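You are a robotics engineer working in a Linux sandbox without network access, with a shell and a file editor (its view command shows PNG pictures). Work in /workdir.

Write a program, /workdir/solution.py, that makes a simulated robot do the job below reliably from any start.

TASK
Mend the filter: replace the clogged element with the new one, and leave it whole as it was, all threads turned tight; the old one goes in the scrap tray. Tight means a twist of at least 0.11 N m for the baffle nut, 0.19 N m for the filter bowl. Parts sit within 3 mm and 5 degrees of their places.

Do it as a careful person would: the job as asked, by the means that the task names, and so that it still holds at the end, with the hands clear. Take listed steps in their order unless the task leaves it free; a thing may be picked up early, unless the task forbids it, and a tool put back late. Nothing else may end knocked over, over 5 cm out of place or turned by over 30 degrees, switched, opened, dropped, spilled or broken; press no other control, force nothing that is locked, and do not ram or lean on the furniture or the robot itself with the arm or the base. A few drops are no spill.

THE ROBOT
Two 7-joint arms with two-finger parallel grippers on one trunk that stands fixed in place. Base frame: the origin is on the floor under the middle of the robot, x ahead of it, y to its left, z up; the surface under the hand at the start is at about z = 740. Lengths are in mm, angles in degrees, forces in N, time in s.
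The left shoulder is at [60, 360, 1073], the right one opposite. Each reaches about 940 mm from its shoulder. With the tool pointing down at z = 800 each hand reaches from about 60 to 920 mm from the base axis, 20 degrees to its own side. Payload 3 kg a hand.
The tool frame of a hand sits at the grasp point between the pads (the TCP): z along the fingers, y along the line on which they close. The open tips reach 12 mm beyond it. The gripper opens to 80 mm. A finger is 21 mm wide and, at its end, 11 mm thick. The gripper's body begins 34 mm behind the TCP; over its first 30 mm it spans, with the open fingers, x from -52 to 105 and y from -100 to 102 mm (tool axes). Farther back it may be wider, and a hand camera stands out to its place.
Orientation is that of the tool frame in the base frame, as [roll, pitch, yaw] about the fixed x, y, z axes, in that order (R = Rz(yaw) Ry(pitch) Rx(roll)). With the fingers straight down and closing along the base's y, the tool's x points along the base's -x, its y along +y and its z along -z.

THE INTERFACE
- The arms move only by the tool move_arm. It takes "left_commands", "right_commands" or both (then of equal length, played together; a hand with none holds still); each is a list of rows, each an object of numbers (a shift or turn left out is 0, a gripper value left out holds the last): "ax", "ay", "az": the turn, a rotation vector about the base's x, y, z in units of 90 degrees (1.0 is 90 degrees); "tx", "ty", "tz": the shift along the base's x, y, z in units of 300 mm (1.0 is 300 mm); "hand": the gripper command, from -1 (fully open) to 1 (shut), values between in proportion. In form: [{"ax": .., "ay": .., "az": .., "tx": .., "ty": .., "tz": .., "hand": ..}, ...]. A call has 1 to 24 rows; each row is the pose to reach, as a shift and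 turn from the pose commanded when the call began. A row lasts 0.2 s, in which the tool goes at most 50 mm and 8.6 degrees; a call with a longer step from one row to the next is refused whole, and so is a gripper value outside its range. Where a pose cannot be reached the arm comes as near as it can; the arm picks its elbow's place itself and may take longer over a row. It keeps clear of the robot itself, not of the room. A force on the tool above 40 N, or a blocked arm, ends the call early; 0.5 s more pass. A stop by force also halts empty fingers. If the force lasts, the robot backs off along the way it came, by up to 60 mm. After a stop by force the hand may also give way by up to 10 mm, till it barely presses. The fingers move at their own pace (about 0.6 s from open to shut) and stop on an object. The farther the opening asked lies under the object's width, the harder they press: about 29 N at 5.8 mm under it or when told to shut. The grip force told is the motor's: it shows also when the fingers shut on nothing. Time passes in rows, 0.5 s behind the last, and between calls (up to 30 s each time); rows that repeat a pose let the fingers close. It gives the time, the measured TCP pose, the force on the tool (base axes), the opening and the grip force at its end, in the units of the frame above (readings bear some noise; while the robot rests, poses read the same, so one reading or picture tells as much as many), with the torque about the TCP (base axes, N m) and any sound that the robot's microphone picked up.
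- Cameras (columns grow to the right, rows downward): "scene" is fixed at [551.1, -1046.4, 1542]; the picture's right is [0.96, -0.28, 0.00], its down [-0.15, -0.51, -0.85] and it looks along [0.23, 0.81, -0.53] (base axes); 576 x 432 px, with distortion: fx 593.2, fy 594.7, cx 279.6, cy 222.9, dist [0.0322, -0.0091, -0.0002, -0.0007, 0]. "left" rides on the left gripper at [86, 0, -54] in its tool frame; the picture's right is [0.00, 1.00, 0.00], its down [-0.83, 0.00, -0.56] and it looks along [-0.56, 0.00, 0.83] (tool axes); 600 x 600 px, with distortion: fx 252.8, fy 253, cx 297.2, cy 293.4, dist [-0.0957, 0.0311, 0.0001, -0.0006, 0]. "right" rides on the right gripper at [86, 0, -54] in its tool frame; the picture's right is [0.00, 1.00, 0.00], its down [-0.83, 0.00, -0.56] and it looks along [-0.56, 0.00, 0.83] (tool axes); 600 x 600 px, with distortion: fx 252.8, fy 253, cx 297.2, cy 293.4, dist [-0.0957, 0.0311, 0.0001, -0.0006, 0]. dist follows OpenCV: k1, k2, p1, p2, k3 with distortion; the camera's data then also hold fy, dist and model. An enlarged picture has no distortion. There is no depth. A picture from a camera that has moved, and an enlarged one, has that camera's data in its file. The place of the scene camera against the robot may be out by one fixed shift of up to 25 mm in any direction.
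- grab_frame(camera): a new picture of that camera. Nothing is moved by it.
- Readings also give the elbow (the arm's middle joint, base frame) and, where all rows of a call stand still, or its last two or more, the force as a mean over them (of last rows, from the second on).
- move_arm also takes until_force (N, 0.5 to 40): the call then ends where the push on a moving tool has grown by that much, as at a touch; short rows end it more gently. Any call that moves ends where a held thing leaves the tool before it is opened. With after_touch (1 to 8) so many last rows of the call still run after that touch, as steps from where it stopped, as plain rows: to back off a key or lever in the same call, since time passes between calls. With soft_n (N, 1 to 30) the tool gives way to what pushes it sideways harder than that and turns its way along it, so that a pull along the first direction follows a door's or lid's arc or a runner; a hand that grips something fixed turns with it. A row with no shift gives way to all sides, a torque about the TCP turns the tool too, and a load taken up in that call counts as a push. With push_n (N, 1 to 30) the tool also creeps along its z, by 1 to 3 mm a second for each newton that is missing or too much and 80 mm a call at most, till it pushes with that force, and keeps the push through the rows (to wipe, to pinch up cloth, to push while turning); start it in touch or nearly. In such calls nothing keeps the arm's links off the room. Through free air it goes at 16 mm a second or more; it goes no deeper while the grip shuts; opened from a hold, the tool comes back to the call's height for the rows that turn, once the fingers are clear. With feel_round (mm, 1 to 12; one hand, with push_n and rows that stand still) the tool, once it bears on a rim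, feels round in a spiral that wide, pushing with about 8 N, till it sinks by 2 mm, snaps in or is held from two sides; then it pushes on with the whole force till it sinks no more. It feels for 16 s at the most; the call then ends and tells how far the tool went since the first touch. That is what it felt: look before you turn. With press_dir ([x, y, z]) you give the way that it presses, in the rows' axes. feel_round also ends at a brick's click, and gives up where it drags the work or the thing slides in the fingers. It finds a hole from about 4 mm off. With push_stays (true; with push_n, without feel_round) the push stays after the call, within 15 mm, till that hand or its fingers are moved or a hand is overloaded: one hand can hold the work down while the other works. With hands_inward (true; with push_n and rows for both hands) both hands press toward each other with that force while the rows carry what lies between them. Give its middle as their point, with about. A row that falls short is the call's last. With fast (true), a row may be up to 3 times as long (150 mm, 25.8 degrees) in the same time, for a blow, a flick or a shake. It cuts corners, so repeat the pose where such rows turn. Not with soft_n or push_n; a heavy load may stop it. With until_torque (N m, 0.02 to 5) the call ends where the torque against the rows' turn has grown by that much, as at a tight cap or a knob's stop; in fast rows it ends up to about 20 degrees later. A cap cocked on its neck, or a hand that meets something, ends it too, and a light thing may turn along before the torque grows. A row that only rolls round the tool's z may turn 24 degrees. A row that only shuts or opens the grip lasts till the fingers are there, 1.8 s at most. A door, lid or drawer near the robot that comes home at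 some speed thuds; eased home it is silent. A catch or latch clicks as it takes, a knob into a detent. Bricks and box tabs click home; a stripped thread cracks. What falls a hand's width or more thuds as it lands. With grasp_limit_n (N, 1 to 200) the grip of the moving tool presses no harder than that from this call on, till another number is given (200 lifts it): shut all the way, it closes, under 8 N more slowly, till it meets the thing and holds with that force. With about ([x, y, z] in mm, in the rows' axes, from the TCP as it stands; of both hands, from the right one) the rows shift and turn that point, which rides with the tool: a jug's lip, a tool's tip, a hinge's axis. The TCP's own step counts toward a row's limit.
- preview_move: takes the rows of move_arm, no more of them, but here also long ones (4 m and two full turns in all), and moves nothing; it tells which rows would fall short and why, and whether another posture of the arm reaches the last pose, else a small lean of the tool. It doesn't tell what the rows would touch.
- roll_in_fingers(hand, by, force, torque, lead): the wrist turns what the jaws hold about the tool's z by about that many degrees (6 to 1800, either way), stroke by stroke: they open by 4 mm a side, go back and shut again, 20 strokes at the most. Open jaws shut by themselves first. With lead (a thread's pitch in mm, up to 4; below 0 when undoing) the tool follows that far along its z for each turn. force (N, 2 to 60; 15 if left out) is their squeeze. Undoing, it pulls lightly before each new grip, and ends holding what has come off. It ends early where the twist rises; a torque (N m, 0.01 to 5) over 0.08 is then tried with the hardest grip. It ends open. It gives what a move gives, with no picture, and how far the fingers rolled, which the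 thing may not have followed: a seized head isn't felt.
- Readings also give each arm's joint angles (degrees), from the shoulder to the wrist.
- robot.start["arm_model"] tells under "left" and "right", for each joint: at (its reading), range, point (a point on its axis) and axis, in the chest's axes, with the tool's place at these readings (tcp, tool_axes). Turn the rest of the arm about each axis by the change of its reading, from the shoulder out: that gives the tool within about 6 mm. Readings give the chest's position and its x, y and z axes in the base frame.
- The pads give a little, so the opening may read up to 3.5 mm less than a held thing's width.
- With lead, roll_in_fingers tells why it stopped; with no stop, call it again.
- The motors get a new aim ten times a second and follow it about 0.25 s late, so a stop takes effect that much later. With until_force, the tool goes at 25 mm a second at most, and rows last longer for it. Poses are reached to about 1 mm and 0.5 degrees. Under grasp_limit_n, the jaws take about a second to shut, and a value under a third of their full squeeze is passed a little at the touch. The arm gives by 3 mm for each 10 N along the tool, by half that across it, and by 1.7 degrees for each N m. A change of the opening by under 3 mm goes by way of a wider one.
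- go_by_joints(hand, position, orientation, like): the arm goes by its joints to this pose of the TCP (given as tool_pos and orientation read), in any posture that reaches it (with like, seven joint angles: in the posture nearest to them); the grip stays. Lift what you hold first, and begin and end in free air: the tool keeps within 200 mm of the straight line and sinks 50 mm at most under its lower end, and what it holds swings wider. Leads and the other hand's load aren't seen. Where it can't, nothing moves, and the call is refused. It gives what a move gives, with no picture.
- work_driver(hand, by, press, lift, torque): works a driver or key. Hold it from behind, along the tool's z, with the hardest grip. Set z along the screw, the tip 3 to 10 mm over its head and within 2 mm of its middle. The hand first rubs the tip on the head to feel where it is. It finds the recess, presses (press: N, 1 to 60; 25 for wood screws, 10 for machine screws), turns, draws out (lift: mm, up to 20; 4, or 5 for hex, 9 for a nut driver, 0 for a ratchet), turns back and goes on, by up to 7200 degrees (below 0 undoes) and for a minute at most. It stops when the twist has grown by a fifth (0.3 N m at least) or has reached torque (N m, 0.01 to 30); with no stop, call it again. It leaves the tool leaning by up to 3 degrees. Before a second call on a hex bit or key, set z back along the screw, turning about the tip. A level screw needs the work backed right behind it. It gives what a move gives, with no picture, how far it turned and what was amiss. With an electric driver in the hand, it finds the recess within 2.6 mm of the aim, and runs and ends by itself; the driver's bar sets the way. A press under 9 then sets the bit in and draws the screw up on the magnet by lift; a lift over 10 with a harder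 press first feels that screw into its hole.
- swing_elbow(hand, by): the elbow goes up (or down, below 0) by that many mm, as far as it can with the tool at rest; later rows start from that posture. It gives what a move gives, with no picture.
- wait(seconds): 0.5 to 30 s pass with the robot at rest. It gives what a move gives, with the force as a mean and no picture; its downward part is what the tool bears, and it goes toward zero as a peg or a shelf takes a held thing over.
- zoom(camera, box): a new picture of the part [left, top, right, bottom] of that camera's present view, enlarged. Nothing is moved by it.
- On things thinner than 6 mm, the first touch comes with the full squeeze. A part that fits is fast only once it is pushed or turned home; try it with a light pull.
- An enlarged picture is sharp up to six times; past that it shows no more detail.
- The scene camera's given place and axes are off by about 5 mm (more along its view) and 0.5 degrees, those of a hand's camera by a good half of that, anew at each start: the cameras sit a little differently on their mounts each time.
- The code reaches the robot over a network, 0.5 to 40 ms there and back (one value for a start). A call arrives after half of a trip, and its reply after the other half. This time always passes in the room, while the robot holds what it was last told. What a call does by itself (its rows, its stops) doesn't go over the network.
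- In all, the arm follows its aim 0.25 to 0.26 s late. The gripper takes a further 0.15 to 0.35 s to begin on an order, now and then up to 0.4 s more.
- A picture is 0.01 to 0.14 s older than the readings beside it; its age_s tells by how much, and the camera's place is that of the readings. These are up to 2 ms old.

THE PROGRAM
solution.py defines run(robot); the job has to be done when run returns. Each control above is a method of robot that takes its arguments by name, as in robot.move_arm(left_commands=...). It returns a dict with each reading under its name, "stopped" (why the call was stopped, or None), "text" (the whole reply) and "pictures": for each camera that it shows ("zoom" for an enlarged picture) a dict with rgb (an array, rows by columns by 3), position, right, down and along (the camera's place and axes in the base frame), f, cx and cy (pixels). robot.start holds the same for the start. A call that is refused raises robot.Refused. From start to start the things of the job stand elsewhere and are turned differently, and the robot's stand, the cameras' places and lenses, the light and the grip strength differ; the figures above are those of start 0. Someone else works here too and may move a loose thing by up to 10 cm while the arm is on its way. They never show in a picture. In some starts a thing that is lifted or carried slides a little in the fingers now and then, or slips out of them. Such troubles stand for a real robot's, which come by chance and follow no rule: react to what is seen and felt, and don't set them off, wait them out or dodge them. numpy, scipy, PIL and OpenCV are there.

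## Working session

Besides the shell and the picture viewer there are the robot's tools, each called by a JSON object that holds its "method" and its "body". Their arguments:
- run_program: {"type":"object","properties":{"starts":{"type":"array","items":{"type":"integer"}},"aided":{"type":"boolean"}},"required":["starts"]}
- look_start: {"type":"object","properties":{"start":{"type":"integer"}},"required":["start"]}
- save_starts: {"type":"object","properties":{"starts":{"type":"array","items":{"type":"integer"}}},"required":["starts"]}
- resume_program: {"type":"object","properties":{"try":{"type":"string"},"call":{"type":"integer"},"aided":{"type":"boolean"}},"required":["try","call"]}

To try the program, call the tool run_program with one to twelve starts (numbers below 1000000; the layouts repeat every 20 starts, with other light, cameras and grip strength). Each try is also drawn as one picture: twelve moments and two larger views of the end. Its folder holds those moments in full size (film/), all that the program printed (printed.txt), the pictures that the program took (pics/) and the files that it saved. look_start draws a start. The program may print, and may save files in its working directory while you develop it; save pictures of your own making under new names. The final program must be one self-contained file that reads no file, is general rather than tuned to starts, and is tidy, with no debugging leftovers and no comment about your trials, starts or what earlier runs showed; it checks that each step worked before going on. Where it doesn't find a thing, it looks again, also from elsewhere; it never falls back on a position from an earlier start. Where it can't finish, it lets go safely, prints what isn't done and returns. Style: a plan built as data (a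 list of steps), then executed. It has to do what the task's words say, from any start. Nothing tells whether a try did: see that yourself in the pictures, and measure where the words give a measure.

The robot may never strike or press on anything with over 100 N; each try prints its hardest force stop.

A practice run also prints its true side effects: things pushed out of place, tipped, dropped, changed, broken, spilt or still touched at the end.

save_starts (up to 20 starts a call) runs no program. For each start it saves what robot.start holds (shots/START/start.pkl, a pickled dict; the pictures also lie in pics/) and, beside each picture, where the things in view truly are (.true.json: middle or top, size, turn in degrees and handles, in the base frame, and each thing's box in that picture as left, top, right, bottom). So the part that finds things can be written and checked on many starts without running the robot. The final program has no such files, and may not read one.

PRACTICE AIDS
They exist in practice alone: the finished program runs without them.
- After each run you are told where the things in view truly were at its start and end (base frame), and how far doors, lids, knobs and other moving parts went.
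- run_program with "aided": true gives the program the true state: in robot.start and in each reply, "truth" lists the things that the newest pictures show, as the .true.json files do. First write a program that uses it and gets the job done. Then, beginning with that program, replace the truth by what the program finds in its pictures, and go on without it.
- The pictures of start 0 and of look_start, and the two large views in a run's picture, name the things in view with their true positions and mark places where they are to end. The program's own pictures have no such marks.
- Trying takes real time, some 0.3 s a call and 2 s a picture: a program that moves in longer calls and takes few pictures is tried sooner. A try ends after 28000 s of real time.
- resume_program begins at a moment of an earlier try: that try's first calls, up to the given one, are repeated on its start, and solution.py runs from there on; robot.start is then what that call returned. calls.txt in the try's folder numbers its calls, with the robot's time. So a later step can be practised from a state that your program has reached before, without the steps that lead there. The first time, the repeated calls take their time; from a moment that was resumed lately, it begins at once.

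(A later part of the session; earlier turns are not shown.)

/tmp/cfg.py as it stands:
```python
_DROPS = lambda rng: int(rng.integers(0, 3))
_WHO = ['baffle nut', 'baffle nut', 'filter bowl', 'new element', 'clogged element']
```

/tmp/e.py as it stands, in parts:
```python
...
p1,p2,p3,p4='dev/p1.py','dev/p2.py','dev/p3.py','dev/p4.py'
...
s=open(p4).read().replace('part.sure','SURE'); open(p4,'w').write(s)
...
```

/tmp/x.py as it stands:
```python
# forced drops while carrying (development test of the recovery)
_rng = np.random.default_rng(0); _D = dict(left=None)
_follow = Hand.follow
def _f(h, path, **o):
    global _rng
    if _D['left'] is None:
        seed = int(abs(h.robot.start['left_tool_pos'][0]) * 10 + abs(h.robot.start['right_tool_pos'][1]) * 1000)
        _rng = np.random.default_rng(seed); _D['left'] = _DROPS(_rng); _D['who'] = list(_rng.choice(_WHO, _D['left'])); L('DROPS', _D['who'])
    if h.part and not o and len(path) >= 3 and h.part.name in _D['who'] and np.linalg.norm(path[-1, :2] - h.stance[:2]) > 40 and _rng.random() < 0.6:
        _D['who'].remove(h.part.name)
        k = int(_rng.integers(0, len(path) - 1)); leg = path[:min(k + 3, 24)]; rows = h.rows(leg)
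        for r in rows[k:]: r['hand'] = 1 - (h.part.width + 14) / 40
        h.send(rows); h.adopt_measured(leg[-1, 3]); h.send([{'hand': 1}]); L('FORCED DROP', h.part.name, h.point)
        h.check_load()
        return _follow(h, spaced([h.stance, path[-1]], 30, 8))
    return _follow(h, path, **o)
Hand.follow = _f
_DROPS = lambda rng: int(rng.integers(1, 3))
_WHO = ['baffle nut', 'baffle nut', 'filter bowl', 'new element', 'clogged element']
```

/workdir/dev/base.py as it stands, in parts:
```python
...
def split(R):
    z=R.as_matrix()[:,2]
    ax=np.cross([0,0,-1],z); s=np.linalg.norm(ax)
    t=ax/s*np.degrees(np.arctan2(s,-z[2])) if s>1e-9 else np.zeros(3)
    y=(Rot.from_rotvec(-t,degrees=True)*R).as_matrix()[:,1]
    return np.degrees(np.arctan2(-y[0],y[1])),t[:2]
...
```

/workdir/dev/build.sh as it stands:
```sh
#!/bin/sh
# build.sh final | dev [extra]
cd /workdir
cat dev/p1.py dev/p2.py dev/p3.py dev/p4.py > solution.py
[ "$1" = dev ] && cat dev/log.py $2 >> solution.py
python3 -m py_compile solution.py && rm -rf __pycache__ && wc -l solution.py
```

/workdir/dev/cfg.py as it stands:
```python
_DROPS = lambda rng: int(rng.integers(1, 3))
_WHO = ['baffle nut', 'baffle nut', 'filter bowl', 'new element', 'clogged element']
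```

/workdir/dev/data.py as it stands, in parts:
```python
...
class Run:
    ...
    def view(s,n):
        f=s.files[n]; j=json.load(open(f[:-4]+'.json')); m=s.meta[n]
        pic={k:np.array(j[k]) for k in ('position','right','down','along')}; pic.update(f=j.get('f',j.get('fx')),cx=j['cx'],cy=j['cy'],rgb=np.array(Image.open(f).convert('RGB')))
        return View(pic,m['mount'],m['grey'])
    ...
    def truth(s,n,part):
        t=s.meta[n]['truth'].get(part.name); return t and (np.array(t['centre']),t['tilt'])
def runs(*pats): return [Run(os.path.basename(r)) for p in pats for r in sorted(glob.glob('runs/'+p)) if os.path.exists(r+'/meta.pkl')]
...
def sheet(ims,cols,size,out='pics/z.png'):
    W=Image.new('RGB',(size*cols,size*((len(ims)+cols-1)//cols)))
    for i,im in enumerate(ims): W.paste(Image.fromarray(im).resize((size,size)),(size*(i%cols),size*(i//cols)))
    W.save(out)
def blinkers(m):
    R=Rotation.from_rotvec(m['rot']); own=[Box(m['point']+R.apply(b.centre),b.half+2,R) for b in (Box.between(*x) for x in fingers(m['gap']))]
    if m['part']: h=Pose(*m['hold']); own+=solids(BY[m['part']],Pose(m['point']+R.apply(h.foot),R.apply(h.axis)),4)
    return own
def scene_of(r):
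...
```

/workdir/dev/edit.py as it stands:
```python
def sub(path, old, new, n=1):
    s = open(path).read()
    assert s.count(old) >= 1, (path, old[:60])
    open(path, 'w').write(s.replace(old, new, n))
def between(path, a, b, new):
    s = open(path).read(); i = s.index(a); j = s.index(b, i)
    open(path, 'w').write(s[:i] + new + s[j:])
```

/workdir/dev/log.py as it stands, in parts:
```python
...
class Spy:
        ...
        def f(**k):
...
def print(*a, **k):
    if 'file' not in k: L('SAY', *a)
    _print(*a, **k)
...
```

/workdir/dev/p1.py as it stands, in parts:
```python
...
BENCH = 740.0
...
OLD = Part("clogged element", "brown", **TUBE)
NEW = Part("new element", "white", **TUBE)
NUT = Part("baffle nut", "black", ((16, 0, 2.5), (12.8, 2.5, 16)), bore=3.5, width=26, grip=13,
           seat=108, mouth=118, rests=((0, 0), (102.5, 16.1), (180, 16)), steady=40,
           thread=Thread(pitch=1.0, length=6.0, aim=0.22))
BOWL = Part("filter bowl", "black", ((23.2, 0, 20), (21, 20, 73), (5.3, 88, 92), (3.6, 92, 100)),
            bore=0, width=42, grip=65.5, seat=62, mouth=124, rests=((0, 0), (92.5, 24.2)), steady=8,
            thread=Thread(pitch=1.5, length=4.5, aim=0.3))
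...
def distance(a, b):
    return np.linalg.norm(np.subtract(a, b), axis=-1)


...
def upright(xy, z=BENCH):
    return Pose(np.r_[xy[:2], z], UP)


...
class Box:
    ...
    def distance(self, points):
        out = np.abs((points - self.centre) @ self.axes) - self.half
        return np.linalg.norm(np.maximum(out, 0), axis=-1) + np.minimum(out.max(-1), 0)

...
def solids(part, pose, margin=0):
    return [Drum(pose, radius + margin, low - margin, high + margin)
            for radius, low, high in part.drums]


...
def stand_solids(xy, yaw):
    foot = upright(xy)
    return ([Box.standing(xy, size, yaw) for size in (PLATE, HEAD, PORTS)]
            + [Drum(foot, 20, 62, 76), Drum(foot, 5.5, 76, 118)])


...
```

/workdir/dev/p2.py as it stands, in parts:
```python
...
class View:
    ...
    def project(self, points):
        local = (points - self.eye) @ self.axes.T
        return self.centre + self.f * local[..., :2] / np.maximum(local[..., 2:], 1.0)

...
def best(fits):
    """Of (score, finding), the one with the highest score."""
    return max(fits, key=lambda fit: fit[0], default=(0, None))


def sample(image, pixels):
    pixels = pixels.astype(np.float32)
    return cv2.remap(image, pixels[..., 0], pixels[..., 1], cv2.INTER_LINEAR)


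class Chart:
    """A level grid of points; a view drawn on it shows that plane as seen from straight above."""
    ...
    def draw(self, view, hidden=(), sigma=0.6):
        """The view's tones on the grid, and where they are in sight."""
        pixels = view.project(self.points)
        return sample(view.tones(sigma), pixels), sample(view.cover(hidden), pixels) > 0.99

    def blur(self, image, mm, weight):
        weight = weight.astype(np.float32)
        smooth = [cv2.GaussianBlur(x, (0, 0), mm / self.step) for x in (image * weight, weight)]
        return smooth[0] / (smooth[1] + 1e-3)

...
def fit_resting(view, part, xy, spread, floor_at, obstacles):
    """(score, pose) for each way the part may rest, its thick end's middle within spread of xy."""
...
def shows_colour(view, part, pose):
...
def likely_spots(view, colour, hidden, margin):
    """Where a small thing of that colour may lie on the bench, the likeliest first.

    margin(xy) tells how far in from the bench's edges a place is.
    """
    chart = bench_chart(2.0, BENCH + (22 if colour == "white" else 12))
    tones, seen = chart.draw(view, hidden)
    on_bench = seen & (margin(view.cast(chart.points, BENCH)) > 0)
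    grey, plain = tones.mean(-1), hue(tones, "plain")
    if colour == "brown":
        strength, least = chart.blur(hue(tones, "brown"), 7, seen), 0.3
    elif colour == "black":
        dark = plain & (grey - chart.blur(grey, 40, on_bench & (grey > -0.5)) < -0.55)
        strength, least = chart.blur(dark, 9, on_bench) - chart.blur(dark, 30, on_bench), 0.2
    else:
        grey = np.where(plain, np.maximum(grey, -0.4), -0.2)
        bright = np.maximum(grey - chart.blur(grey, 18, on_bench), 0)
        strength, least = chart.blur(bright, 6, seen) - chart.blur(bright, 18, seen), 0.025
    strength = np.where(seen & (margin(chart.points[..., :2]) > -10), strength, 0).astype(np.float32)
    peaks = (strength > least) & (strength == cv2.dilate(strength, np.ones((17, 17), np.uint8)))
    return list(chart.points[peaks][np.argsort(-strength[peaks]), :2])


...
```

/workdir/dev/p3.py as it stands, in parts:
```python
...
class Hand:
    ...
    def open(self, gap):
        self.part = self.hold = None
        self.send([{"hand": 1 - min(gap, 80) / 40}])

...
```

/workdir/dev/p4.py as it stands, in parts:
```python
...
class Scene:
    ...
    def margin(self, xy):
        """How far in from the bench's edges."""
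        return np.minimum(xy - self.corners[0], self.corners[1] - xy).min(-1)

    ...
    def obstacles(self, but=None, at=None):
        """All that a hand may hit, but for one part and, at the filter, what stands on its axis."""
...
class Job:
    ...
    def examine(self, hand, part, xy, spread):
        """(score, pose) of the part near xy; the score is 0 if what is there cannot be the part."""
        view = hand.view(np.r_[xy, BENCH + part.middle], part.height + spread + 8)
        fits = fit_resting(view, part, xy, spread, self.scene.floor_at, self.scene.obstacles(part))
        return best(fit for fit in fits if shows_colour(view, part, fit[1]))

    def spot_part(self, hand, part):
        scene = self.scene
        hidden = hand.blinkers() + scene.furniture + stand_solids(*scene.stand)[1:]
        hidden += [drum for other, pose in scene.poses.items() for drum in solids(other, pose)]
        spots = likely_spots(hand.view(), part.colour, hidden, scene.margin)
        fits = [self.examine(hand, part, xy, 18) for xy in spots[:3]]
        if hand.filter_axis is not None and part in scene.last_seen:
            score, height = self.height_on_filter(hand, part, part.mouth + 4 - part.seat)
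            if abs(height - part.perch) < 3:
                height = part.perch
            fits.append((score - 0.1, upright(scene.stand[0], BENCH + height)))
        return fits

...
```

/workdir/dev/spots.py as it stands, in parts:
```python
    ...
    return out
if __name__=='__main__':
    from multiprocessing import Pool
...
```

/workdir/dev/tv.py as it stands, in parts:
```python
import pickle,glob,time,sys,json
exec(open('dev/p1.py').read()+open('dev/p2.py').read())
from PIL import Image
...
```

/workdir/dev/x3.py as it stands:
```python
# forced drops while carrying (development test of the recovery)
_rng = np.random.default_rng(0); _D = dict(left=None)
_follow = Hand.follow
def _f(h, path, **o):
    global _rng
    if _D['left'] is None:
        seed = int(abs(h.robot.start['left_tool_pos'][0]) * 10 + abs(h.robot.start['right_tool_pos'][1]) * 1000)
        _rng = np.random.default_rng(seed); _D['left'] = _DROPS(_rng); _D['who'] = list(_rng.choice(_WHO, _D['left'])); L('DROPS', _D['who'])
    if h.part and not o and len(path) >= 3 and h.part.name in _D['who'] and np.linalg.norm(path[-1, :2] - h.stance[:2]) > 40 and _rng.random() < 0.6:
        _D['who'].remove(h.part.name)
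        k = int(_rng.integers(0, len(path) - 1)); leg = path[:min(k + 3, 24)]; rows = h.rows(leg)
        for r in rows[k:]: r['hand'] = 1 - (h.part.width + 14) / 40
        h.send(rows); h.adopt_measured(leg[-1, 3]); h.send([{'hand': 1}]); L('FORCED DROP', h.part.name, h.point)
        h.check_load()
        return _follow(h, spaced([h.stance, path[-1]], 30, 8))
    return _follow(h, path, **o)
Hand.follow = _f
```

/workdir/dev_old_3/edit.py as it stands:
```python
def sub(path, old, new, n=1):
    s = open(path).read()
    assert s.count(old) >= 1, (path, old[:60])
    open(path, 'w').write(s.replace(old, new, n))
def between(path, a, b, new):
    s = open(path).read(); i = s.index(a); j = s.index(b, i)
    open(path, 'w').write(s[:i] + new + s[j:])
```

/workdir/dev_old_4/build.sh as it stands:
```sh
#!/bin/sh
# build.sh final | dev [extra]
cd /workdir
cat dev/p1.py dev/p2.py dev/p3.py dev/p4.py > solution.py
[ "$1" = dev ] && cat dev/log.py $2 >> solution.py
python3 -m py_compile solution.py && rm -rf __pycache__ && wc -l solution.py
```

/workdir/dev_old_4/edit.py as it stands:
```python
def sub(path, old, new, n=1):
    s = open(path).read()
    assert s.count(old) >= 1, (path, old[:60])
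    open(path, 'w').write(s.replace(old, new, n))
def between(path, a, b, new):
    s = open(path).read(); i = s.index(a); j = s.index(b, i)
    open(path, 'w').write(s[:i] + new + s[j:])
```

View /workdir/pics/z.png

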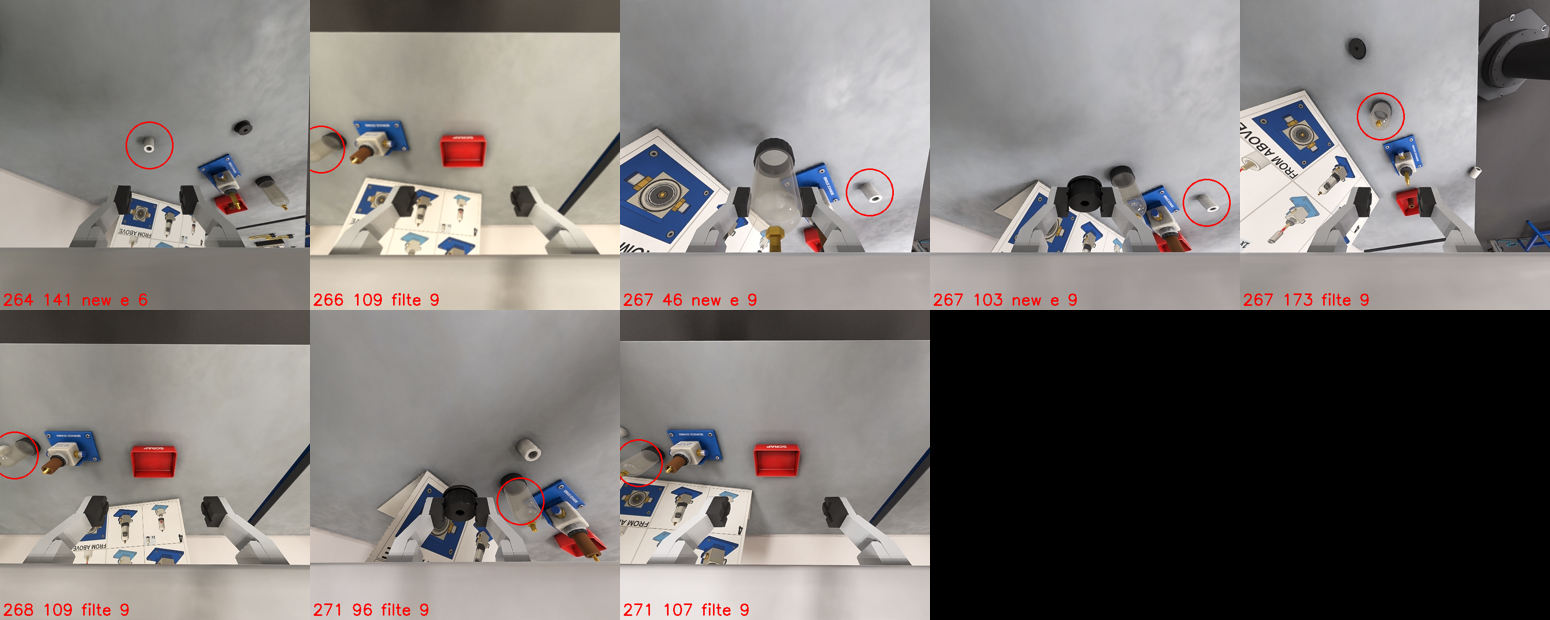

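```bash
cd /workdir; cat > /tmp/ed.py <<'EOF'
exec(open('dev/edit.py').read())
B='dev/p2.py'
sub(B,"""        dark = plain & (grey - chart.blur(grey, 40, on_bench & (grey > -0.5)) < -0.55)
        strength, least = chart.blur(dark, 9, on_bench) - chart.blur(dark, 30, on_bench), 0.2
""","""        shade = chart.blur(grey, 40, on_bench & (grey > -0.5)) - grey
        dark = plain * np.clip((shade - 0.2) / 0.4, 0, 1)
        strength, least = chart.blur(dark, 9, on_bench) - chart.blur(dark, 30, on_bench), 0.12
""")
sub(B,"""    strength = np.where(seen & (margin(chart.points[..., :2]) > -10), strength, 0).astype(np.float32)
""","""    strength = (strength * seen * (margin(chart.points[..., :2]) > -10)).astype(np.float32)
""")
EOF
python3 /tmp/ed.py; time python3 dev/spots.py '026_*' '024_*' '023_*' '021_*'
```

```text
filter bowl 90 first [0.511, 0.644] top3 [0.622, 0.733]
baffle nut 110 first [0.991, 1.0] top3 [1.0, 1.0]
clogged element 34 first [0.5, 0.5] top3 [0.5, 0.5]
new element 279 first [0.731, 0.821] top3 [0.882, 0.943]
026_start264 141 new element 2 6 [ 856. -179.  756.]
026_start267 154 new element 9 0 [564. 141. 752.]
026_start267 159 new element 9 0 [564. 141. 752.]
026_start267 166 new element 9 0 [564. 141. 752.]
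026_start267 173 new element 9 0 [564. 141. 752.]
026_start271 104 filter bowl 0 9 [ 790. -179.  790.]
023_start231 164 new element 0 8 [ 725. -232.  756.]
real	3m19.354s
user	5m49.490s
sys	0m26.939s
```

```bash
cd /workdir; cat > /tmp/a.py <<'EOF'
exec(open('/workdir/dev/spots.py').read().split("if __name__")[0])
from multiprocessing import Pool
names=[r.run for r in runs('026_*','024_*','023_*')]
with Pool() as P: R=sum(P.map(one,names,1),[])
M=[r for r in R if r[4]>=3 and r[2]=='filter bowl'][:14]+[r for r in R if r[4]>=3 and r[2]=='clogged element'][:4]; ims=[]
for name,n,p,a,b,c in M[:18]:
    r=Run(name); v=r.view(n); im=v.picture['rgb'].copy(); q=v.project(c); cv2.circle(im,(int(q[0]),int(q[1])),55,(255,0,0),2); cv2.putText(im,f'{name[-3:]} {n} {p[:5]} {b}',(5,590),0,1,(255,0,0),2); ims.append(im)
sheet(ims,6,270)
EOF
python3 /tmp/a.py
```

```text
(no output)
```

View /workdir/pics/z.png

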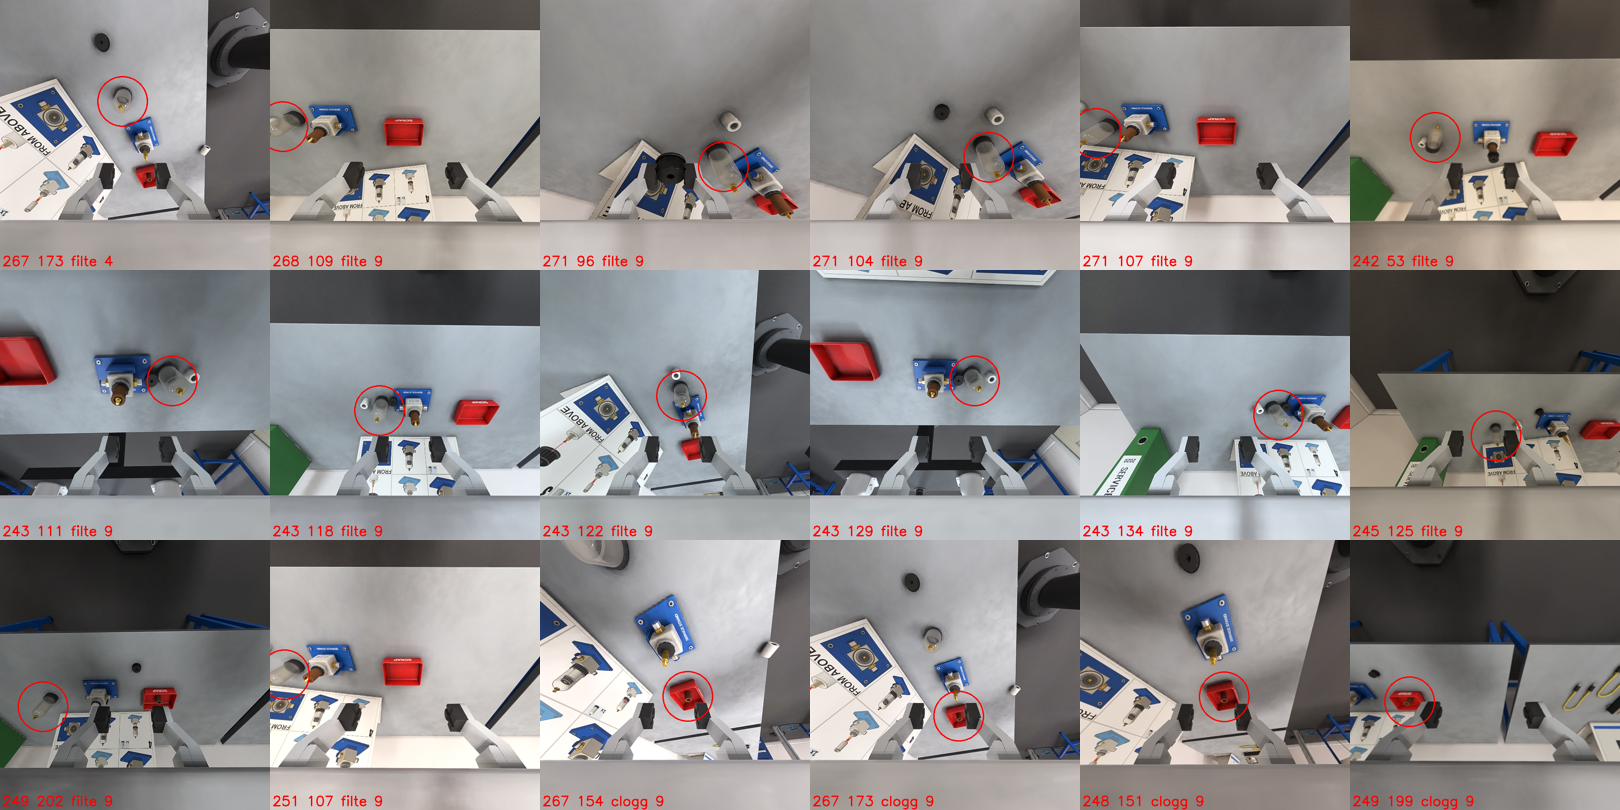

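```bash
cd /workdir; cat > /tmp/a.py <<'EOF'
exec(open('/workdir/dev/data.py').read())
ims=[]
for name,ns in (('024_start243',(111,118,122,129,134)),('026_start271',(96,104,107)),('024_start242',(53,)),('024_start249',(202,)),('026_start267',(173,))):
    r=Run(name); s=scene_of(r)
    for n in ns:
        v=r.view(n); m=r.meta[n]; c,tilt=r.truth(n,BOWL); hid=blinkers(m)+s.furniture+stand_solids(*s.stand)[1:]
        for o in (NUT,OLD,NEW):
            u=r.truth(n,o)
            if u: hid+=solids(o,upright(u[0],u[0][2]-o.height/2)) if u[1]<20 else [Box(u[0],[o.height/2]*2+[o.radius])]
        S=likely_spots(v,'black',hid,s.margin); print(name,n,c,tilt,[tuple((xy-c[:2]).round().tolist()) for xy in S[:5]])
        ch=Chart(c[:2],(80,80),0.5,BENCH+12); px=v.project(ch.points); im=sample(v.picture['rgb'],px); se=ch.draw(v,hid)[1]; im[~se]=im[~se]//2+np.uint8([100,0,0]); ims.append(im)
sheet(ims,6,260)
EOF
python3 /tmp/a.py
```

```text
024_start243 111 [ 769. -253.  790.] 0 [(5.0, 29.0), (89.0, 279.0), (91.0, 323.0), (31.0, 253.0), (43.0, 97.0)]
024_start243 118 [ 769. -253.  790.] 0 [(-17.0, 21.0), (21.0, 253.0)]
024_start243 122 [ 769. -253.  790.] 0 [(3.0, -27.0), (39.0, 87.0), (87.0, 263.0), (39.0, 243.0), (-25.0, 33.0)]
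024_start243 129 [ 769. -253.  790.] 0 [(7.0, 27.0), (89.0, 277.0), (89.0, 325.0), (47.0, 97.0), (31.0, 253.0)]
024_start243 134 [ 769. -253.  790.] 0 [(-1.0, -27.0), (63.0, 239.0)]
026_start271 96 [ 790. -179.  790.] 0 [(-6.0, -23.0), (80.0, -121.0), (54.0, 277.0)]
026_start271 104 [ 790. -179.  790.] 0 [(-4.0, -23.0), (82.0, -115.0)]
026_start271 107 [ 790. -179.  790.] 0 [(-14.0, 25.0), (82.0, -61.0), (18.0, 161.0), (90.0, 3.0), (16.0, 423.0)]
024_start242 53 [ 772. -188.  761.] 93 [(66.0, -40.0), (26.0, 338.0), (356.0, -332.0)]
024_start249 202 [ 805. -361.  790.] 0 [(-17.0, 19.0), (315.0, -293.0), (-23.0, 365.0), (-93.0, 205.0)]
026_start267 173 [ 775. -149.  790.] 0 [(5.0, 289.0), (11.0, -21.0), (33.0, 125.0), (67.0, 295.0), (5.0, 9.0)]
```

View /workdir/pics/z.png

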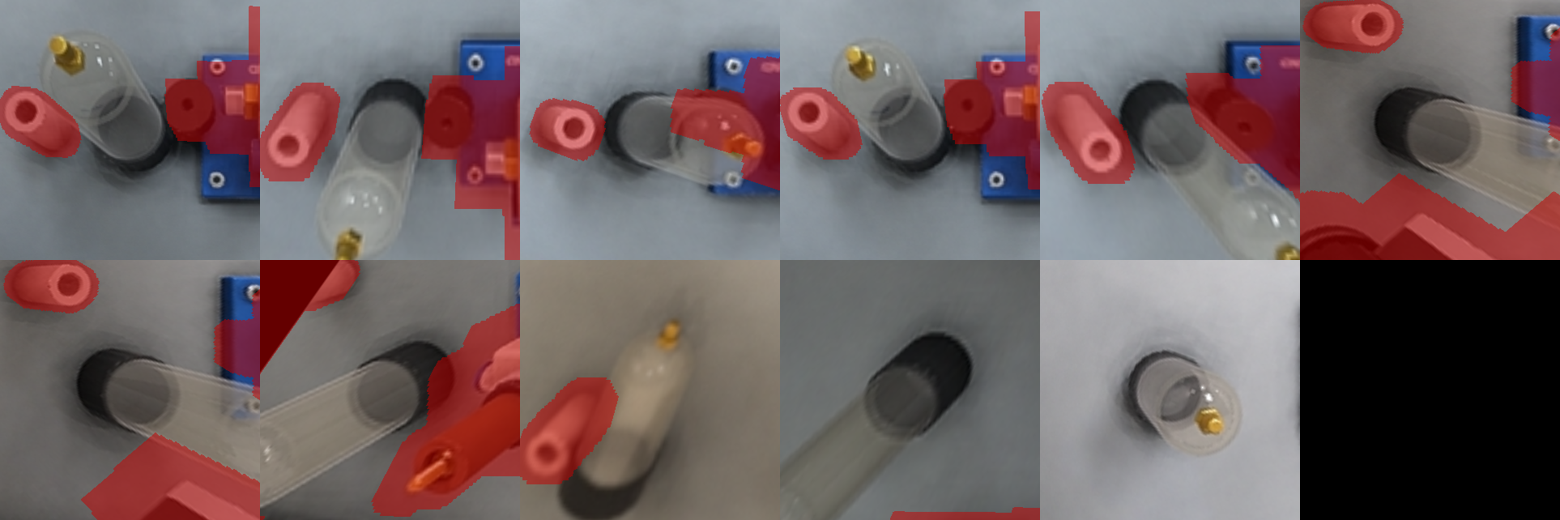

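```bash
cd /workdir; cat > /tmp/ed.py <<'EOF'
exec(open('dev/edit.py').read())
sub('dev/p4.py',"""        fits = [self.examine(hand, part, xy, 18) for xy in spots[:3]]
""","""        spread = 30 if part is BOWL else 18  # of the bowl, only the collar's rim may show dark
        fits = [self.examine(hand, part, xy, spread) for xy in spots[:3]]
""")
EOF
python3 /tmp/ed.py
cat > /tmp/a.py <<'EOF'
exec(open('/workdir/dev/data.py').read())
import time
for name,ns in (('024_start243',(111,118,122,129,134)),('026_start271',(96,104,107)),('024_start242',(53,)),('024_start249',(202,))):
    r=Run(name); s=scene_of(r)
    for n in ns:
        v=r.view(n); m=r.meta[n]; c,tilt=r.truth(n,BOWL); hid=blinkers(m)+s.furniture+stand_solids(*s.stand)[1:]
        S=likely_spots(v,'black',hid,s.margin); xy=min(S,key=lambda p:distance(p,c[:2])); t=time.time()
        for sp in (18,30):
            t=time.time(); sc,p=best(f for f in fit_resting(v,BOWL,xy,sp,s.floor_at,s.obstacles()) if shows_colour(v,BOWL,f[1]))
            print(name,n,sp,round(sc,2),p and (p.foot+50*p.axis-c),'%.1fs'%(time.time()-t),end=' | ')
        print()
EOF
python3 /tmp/a.py; time python3 dev/plan.py 2>&1 | cut -c1-200
```

```text
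024_start243 111 18 0.52 [-16.9   4.5 -28. ] 2.8s | 024_start243 111 30 0.51 [2.4 5.2 0. ] 5.2s | 
024_start243 118 18 0 None 2.8s | 024_start243 118 30 0 None 5.0s | 
024_start243 122 18 0.74 [ 0.2 -1.   0. ] 2.7s | 024_start243 122 30 0.74 [ 0.2 -1.1  0. ] 5.1s | 
024_start243 129 18 0.69 [0.5 0.2 0. ] 2.7s | 024_start243 129 30 0.69 [0.4 0.2 0. ] 5.0s | 
024_start243 134 18 0.73 [-1.  -1.1  0. ] 2.6s | 024_start243 134 30 0.73 [-1.  -1.1  0. ] 5.4s | 
026_start271 96 18 0.74 [-0.2 -1.1  0. ] 2.8s | 026_start271 96 30 0.74 [-0.2 -1.1  0. ] 5.4s | 
026_start271 104 18 0.74 [-0.1 -1.1  0. ] 3.0s | 026_start271 104 30 0.74 [ 0.3 -0.6  0. ] 5.6s | 
026_start271 107 18 0.71 [-1.6  5.9  0. ] 3.0s | 026_start271 107 30 0.71 [-1.6  5.9  0. ] 5.2s | 
024_start242 53 18 0 None 2.9s | 024_start242 53 30 0.67 [ 0.8 -1.2  1. ] 5.4s | 
024_start249 202 18 0.75 [-1.   3.9  0. ] 2.9s | 024_start249 202 30 0.75 [-1.   3.9  0. ] 5.7s | 
0 -100.0 r [ 760. -240.] [ 760. -360.] old l [-40. -16.]->tray [  0. -16.] room 24 new [ 836. -291.] r [140.   0.]->filter [70.  0.] room 17 20.1
1 -250.0 r [ 775. -405.] [ 775. -525.] old r [ 50. -12.]->tray [  0. -12.] room 24 new [ 847. -281.] r [10.  0.]->filter [50.  0.] room 4 20.7
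2 0.0 r [ 715. -150.] [ 760. -255.] old l [-60.  -4.]->tray [ 0. -4.] room 25 new [ 818. -172.] r [20. -4.]->filter [60. -4.] room 17 18.6
3 -150.0 r [ 790. -405.] [670. -15.] old r [ 60. -24.]->tray [ 20. -24.] room 23 new [ 767. -306.] r [70.  4.]->filter [60.  4.] room 19 17.3
4 50.0 l [670. 195.] [670. -75.] old l [-70.   0.]->tray [-0.  0.] room 26 new [ 795. -237.] r [ 50. -12.]->filter [ 60. -12.] room 99 13.2
5 -100.0 r [ 805. -345.] [ 670. -240.] old l [-40. -16.]->tray [  0. -16.] room 24 new [ 774. -250.] r [70.  8.]->filter [70.  8.] room 22 18.7
6 0.0 r [ 775. -135.] [ 805. -285.] old l [-60.  -4.]->tray [ 0. -4.] room 25 new [ 731. -219.] r [60. -4.]->filter [60. -4.] room 24 16.4
7 0.0 r [ 775. -150.] [ 775. -270.] old l [-60.  -4.]->tray [-0. -4.] room 25 new [663.  48.] r [10. -4.]->filter [60. -4.] room 24 17.3
8 0.0 r [ 760. -120.] [ 775. -300.] old l [-60.  -4.]->tray [-0. -4.] room 25 new [ 773. -197.] r [100. -16.]->filter [ 70. -16.] room 21 19.9
9 -150.0 r [ 775. -360.] [670. -15.] old r [ 60. -24.]->tray [ 20. -24.] room 23 new [ 767. -259.] r [-60.   4.]->filter [60.  4.] room 17 20.8
10 -50.0 r [ 730. -210.] [ 775. -315.] old l [-60. -12.]->tray [  0. -12.] room 24 new [ 834. -226.] r [150.   4.]->filter [90.  4.] room 25 16.9
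11 -50.0 r [ 790. -180.] [ 790. -315.] old l [-60. -12.]->tray [  0. -12.] room 24 new [ 725. -232.] r [ 40. -12.]->filter [ 70. -12.] room 21 20.3
12 50.0 l [670. 195.] [670. -75.] old l [-70.   0.]->tray [0. 0.] room 26 new [794. -94.] r [ 60. -12.]->filter [ 60. -12.] room 35 11.6
13 -150.0 r [ 775. -300.] [ 775. -420.] old r [ 60. -24.]->tray [ 20. -24.] room 23 new [ 708. -184.] r [ 10. -16.]->filter [ 60. -16.] room 12 31.2
14 -100.0 r [ 700. -255.] [ 775. -375.] old l [-40. -16.]->tray [ -0. -16.] room 24 new [ 804. -278.] r [20.  0.]->filter [70.  0.] room 21 17.3
15 -50.0 r [ 760. -195.] [ 775. -315.] old l [-60. -12.]->tray [  0. -12.] room 24 new [ 847. -242.] r [150.   4.]->filter [90.  4.] room 21 17.5
16 -100.0 r [ 775. -255.] [ 775. -375.] old l [-40. -16.]->tray [ -0. -16.] room 24 new [ 666. -261.] r [30.  0.]->filter [70.  0.] room 29 16.3
17 50.0 l [670. 195.] [670. -75.] old l [-70.   0.]->tray [0. 0.] room 26 new [758. -33.] r [ 90. -12.]->filter [ 60. -12.] room 12 18.3
18 -100.0 r [ 775. -255.] [ 775. -375.] old l [-40. -16.]->tray [  0. -16.] room 24 new [709.   2.] r [90.  8.]->filter [70.  8.] room 22 18.2
19 -50.0 r [ 775. -210.] [ 775. -330.] old l [-60. -12.]->tray [  0. -12.] room 24 new [ 668. -285.] r [50.  0.]->filter [70.  0.] room 42 15.7
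real	7m3.275s
user	6m39.935s
sys	0m1.587s
```

```bash
cd /workdir; cat > dev/x7.py <<'EOF'
# practice only: prefer the high pinch, to try it out
_go = grip_options
def grip_options(hand, part, pose, goal):
    for cost, g in _go(hand, part, pose, goal):
        yield (cost + 12 * (g.pinch.along <= part.grip), g)
EOF
cat dev/x3.py dev/cfg.py dev/x7.py > /tmp/x.py; dev/build.sh dev /tmp/x.py
```

```text
1749 solution.py
```

{"method": "run_program", "body": {"starts": [272,273,274,275,276,277,278,279,281,283,287,301], "aided": true}}

```text
start 272: the program ran to its end; ended at 676 s after 375 calls; force stops 0; side effects: none; picture: runs/027_start272/film.png
truly, at the start (base frame, mm): new element middle [794.0, -94.0, 756.0], turned -88.0 degrees; baffle nut middle [765.0, 50.0, 856.0], turned -90.0 degrees; filter bowl middle [765.0, 50.0, 852.0], turned -90.0 degrees; clogged element middle [765.0, 50.0, 832.0], turned -90.0 degrees; scrap tray top [805.0, 270.0, 744.0], turned -90.0 degrees; scrap tray middle [805.0, 270.0, 757.0], turned -90.0 degrees
truly, at the end (base frame, mm): new element middle [766.0, 50.0, 832.0], turned -88.0 degrees; baffle nut middle [765.0, 50.0, 856.0], turned -80.0 degrees; filter bowl middle [765.0, 50.0, 852.0], turned 135.0 degrees; clogged element middle [805.0, 268.0, 760.0], turned -19.0 degrees; scrap tray top [805.0, 270.0, 744.0], turned -90.0 degrees; scrap tray middle [805.0, 270.0, 757.0], turned -90.0 degrees
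put the baffle nut on: the fingers did not close on the baffle nut
put the baffle nut on: the baffle nut slipped out of the fingers
put the baffle nut on: the baffle nut slipped out of the fingers
The filter is mended.

start 273: the program ran to its end; ended at 838 s after 434 calls; force stops 0; side effects: none; picture: runs/027_start273/film.png
truly, at the start (base frame, mm): new element middle [708.0, -184.0, 756.0], turned 170.0 degrees; baffle nut middle [765.0, -150.0, 856.0], turned -90.0 degrees; filter bowl middle [765.0, -150.0, 852.0], turned -90.0 degrees; clogged element middle [765.0, -150.0, 832.0], turned -90.0 degrees; scrap tray top [805.0, 70.0, 744.0], turned -90.0 degrees; scrap tray middle [805.0, 70.0, 757.0], turned -90.0 degrees
truly, at the end (base frame, mm): new element middle [765.0, -150.0, 832.0], turned -140.0 degrees; baffle nut middle [765.0, -150.0, 856.0], turned 24.0 degrees; filter bowl middle [765.0, -150.0, 852.0], turned 138.0 degrees; clogged element middle [802.0, 65.0, 760.0], turned -159.0 degrees; scrap tray top [805.0, 70.0, 744.0], turned -90.0 degrees
set the baffle nut aside: the baffle nut slipped out of the fingers
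put the clogged element in the scrap tray: the clogged element slipped out of the fingers
put the clogged element in the scrap tray: the right hand was held up on its way
The filter is mended.

start 274: the program ran to its end; ended at 576 s after 320 calls; force stops 0; side effects: none; picture: runs/027_start274/film.png
truly, at the start (base frame, mm): new element middle [804.0, -278.0, 756.0], turned 44.0 degrees; baffle nut middle [765.0, -100.0, 856.0], turned -90.0 degrees; filter bowl middle [765.0, -100.0, 852.0], turned -90.0 degrees; clogged element middle [765.0, -100.0, 832.0], turned -90.0 degrees; scrap tray top [805.0, 120.0, 744.0], turned -90.0 degrees
truly, at the end (base frame, mm): new element middle [765.0, -100.0, 832.0], turned 84.0 degrees; baffle nut middle [765.0, -100.0, 856.0], turned 122.0 degrees; filter bowl middle [765.0, -100.0, 852.0], turned 45.0 degrees; clogged element middle [806.0, 119.0, 760.0], turned -58.0 degrees; scrap tray top [805.0, 120.0, 744.0], turned -90.0 degrees
put the clogged element in the scrap tray: the clogged element slipped out of the fingers
The filter is mended.

start 275: the program ran to its end; ended at 1200 s after 623 calls; force stops 0; side effects: none; picture: runs/027_start275/film.png
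truly, at the start (base frame, mm): new element middle [847.0, -242.0, 756.0], turned 175.0 degrees; baffle nut middle [765.0, -50.0, 856.0], turned -90.0 degrees; filter bowl middle [765.0, -50.0, 852.0], turned -90.0 degrees; clogged element middle [765.0, -50.0, 832.0], turned -90.0 degrees; scrap tray top [805.0, 170.0, 744.0], turned -90.0 degrees
truly, at the end (base frame, mm): new element middle [765.0, -49.0, 832.0], turned 135.0 degrees; baffle nut middle [1285.0, -180.0, 750.0], turned 88.0 degrees; filter bowl middle [778.0, -232.0, 790.0], turned 140.0 degrees; clogged element middle [805.0, 170.0, 760.0], turned -30.0 degrees; scrap tray top [805.0, 170.0, 744.0], turned -90.0 degrees
put the baffle nut on: the fingers did not close on the baffle nut
put the baffle nut on: the baffle nut slipped out of the fingers
put the baffle nut on: the filter bowl slipped out of the fingers
put the baffle nut on: the baffle nut lies where no hand can take it
put the baffle nut on: the baffle nut lies where no hand can take it
screw the baffle nut tight: the baffle nut is not seen on the filter
screw the baffle nut tight: the baffle nut lies where no hand can take it
screw the baffle nut tight: the baffle nut lies where no hand can take it
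screw the baffle nut tight: the baffle nut lies where no hand can take it
screw the baffle nut tight: the baffle nut lies where no hand can take it
screw the baffle nut tight: the baffle nut is not seen on the filter
screw the baffle nut tight: the baffle nut lies where no hand can take it
Not done: screw the baffle nut tight; put the filter bowl on; screw the filter bowl tight; draw the hands clear.

start 276: the program ran to its end; ended at 652 s after 378 calls; force stops 0; side effects: none; picture: runs/027_start276/film.png
truly, at the start (base frame, mm): new element middle [666.0, -261.0, 756.0], turned -17.0 degrees; baffle nut middle [765.0, -100.0, 856.0], turned -90.0 degrees; filter bowl middle [765.0, -100.0, 852.0], turned -90.0 degrees; clogged element middle [765.0, -100.0, 832.0], turned -90.0 degrees; scrap tray top [805.0, 120.0, 744.0], turned -90.0 degrees
truly, at the end (base frame, mm): new element middle [765.0, -100.0, 832.0], turned -5.0 degrees; baffle nut middle [765.0, -100.0, 856.0], turned -24.0 degrees; filter bowl middle [765.0, -100.0, 852.0], turned 50.0 degrees; clogged element middle [807.0, 122.0, 760.0], turned -50.0 degrees; scrap tray top [805.0, 120.0, 744.0], turned -90.0 degrees
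set the baffle nut aside: the baffle nut slipped out of the fingers
put the new element on the stem: the new element slipped out of the fingers
The filter is mended.

start 277: the program ran to its end; ended at 615 s after 348 calls; force stops 1, the hardest at 40 N; side effects: none; picture: runs/027_start277/film.png
truly, at the start (base frame, mm): new element middle [758.0, -33.0, 756.0], turned 99.0 degrees; baffle nut middle [765.0, 50.0, 856.0], turned -90.0 degrees; filter bowl middle [765.0, 50.0, 852.0], turned -90.0 degrees; clogged element middle [765.0, 50.0, 832.0], turned -90.0 degrees; scrap tray top [805.0, 270.0, 744.0], turned -90.0 degrees; scrap tray middle [805.0, 270.0, 757.0], turned -90.0 degrees
truly, at the end (base frame, mm): new element middle [764.0, 50.0, 832.0], turned 127.0 degrees; baffle nut middle [765.0, 50.0, 856.0], turned 22.0 degrees; filter bowl middle [765.0, 50.0, 852.0], turned -137.0 degrees; clogged element middle [806.0, 269.0, 760.0], turned -19.0 degrees; scrap tray top [806.0, 271.0, 744.0], turned -89.0 degrees; scrap tray middle [806.0, 271.0, 757.0], turned -89.0 degrees
set the filter bowl aside: the filter bowl slipped out of the fingers
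The filter is mended.

start 278: the program ran to its end; ended at 580 s after 332 calls; force stops 0; side effects: none; picture: runs/027_start278/film.png
truly, at the start (base frame, mm): new element middle [709.0, 2.0, 756.0], turned 62.0 degrees; baffle nut middle [765.0, -100.0, 856.0], turned -90.0 degrees; filter bowl middle [765.0, -100.0, 852.0], turned -90.0 degrees; clogged element middle [765.0, -100.0, 832.0], turned -90.0 degrees; scrap tray top [805.0, 120.0, 744.0], turned -90.0 degrees
truly, at the end (base frame, mm): new element middle [765.0, -99.0, 832.0], turned 43.0 degrees; baffle nut middle [765.0, -100.0, 856.0], turned 34.0 degrees; filter bowl middle [765.0, -100.0, 852.0], turned 150.0 degrees; clogged element middle [805.0, 114.0, 760.0], turned -49.0 degrees; scrap tray top [805.0, 120.0, 744.0], turned -90.0 degrees
put the new element on the stem: the new element slipped out of the fingers
put the filter bowl on: the filter bowl slipped out of the fingers
The filter is mended.

start 279: the program ran to its end; ended at 596 s after 335 calls; force stops 0; side effects: none; picture: runs/027_start279/film.png
truly, at the start (base frame, mm): new element middle [668.0, -285.0, 756.0], turned -174.0 degrees; baffle nut middle [765.0, -50.0, 856.0], turned -90.0 degrees; filter bowl middle [765.0, -50.0, 852.0], turned -90.0 degrees; clogged element middle [765.0, -50.0, 832.0], turned -90.0 degrees; scrap tray top [805.0, 170.0, 744.0], turned -90.0 degrees; scrap tray middle [805.0, 170.0, 757.0], turned -90.0 degrees
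truly, at the end (base frame, mm): new element middle [765.0, -50.0, 832.0], turned -144.0 degrees; baffle nut middle [765.0, -50.0, 856.0], turned -78.0 degrees; filter bowl middle [765.0, -50.0, 852.0], turned 147.0 degrees; clogged element middle [808.0, 172.0, 760.0], turned -60.0 degrees; scrap tray top [805.0, 170.0, 744.0], turned -90.0 degrees
set the baffle nut aside: the baffle nut slipped out of the fingers
put the new element on the stem: the new element slipped out of the fingers
The filter is mended.

start 281: the program ran to its end; ended at 681 s after 381 calls; force stops 0; side effects: none; picture: runs/027_start281/film.png
truly, at the start (base frame, mm): new element middle [847.0, -281.0, 756.0], turned -88.0 degrees; baffle nut middle [765.0, -250.0, 856.0], turned -90.0 degrees; filter bowl middle [765.0, -250.0, 852.0], turned -90.0 degrees; clogged element middle [765.0, -250.0, 832.0], turned -90.0 degrees; scrap tray top [805.0, -30.0, 744.0], turned -90.0 degrees; scrap tray middle [805.0, -30.0, 757.0], turned -90.0 degrees
truly, at the end (base frame, mm): new element middle [765.0, -251.0, 832.0], turned 172.0 degrees; baffle nut middle [765.0, -250.0, 856.0], turned -75.0 degrees; filter bowl middle [765.0, -250.0, 852.0], turned 139.0 degrees; clogged element middle [807.0, -31.0, 760.0], turned -139.0 degrees; scrap tray top [805.0, -30.0, 744.0], turned -90.0 degrees
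set the filter bowl aside: the filter bowl slipped out of the fingers
The filter is mended.

start 283: the program ran to its end; ended at 538 s after 307 calls; force stops 0; side effects: none; picture: runs/027_start283/film.png
truly, at the start (base frame, mm): new element middle [767.0, -306.0, 756.0], turned -76.0 degrees; baffle nut middle [765.0, -150.0, 856.0], turned -90.0 degrees; filter bowl middle [765.0, -150.0, 852.0], turned -90.0 degrees; clogged element middle [765.0, -150.0, 832.0], turned -90.0 degrees; scrap tray top [805.0, 70.0, 744.0], turned -90.0 degrees; scrap tray middle [805.0, 70.0, 757.0], turned -90.0 degrees
truly, at the end (base frame, mm): new element middle [765.0, -150.0, 832.0], turned -37.0 degrees; baffle nut middle [765.0, -150.0, 856.0], turned -55.0 degrees; filter bowl middle [765.0, -150.0, 852.0], turned 138.0 degrees; clogged element middle [809.0, 73.0, 760.0], turned -150.0 degrees; scrap tray top [805.0, 70.0, 744.0], turned -90.0 degrees
The filter is mended.

start 287: the program ran to its end; ended at 530 s after 299 calls; force stops 0; side effects: none; picture: runs/027_start287/film.png
truly, at the start (base frame, mm): new element middle [663.0, 48.0, 756.0], turned 0.0 degrees; baffle nut middle [765.0, 0.0, 856.0], turned -90.0 degrees; filter bowl middle [765.0, 0.0, 852.0], turned -90.0 degrees; clogged element middle [765.0, 0.0, 832.0], turned -90.0 degrees; scrap tray top [805.0, 220.0, 744.0], turned -90.0 degrees
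truly, at the end (base frame, mm): new element middle [765.0, 0.0, 832.0], turned 38.0 degrees; baffle nut middle [765.0, 0.0, 856.0], turned 119.0 degrees; filter bowl middle [765.0, 0.0, 852.0], turned 134.0 degrees; clogged element middle [809.0, 223.0, 760.0], turned -41.0 degrees; scrap tray top [805.0, 220.0, 744.0], turned -90.0 degrees; scrap tray middle [805.0, 220.0, 757.0], turned -90.0 degrees
set the baffle nut aside: the baffle nut slipped out of the fingers
The filter is mended.

start 301: the program ran to its end; ended at 526 s after 300 calls; force stops 0; side effects: none; picture: runs/027_start301/film.png
truly, at the start (base frame, mm): new element middle [847.0, -281.0, 756.0], turned -88.0 degrees; baffle nut middle [765.0, -250.0, 856.0], turned -90.0 degrees; filter bowl middle [765.0, -250.0, 852.0], turned -90.0 degrees; clogged element middle [765.0, -250.0, 832.0], turned -90.0 degrees; scrap tray top [805.0, -30.0, 744.0], turned -90.0 degrees; scrap tray middle [805.0, -30.0, 757.0], turned -90.0 degrees
truly, at the end (base frame, mm): new element middle [765.0, -250.0, 832.0], turned 171.0 degrees; baffle nut middle [765.0, -250.0, 856.0], turned 27.0 degrees; filter bowl middle [765.0, -250.0, 852.0], turned 51.0 degrees; clogged element middle [799.0, -27.0, 760.0], turned -137.0 degrees; scrap tray top [805.0, -30.0, 744.0], turned -90.0 degrees
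The filter is mended.
```

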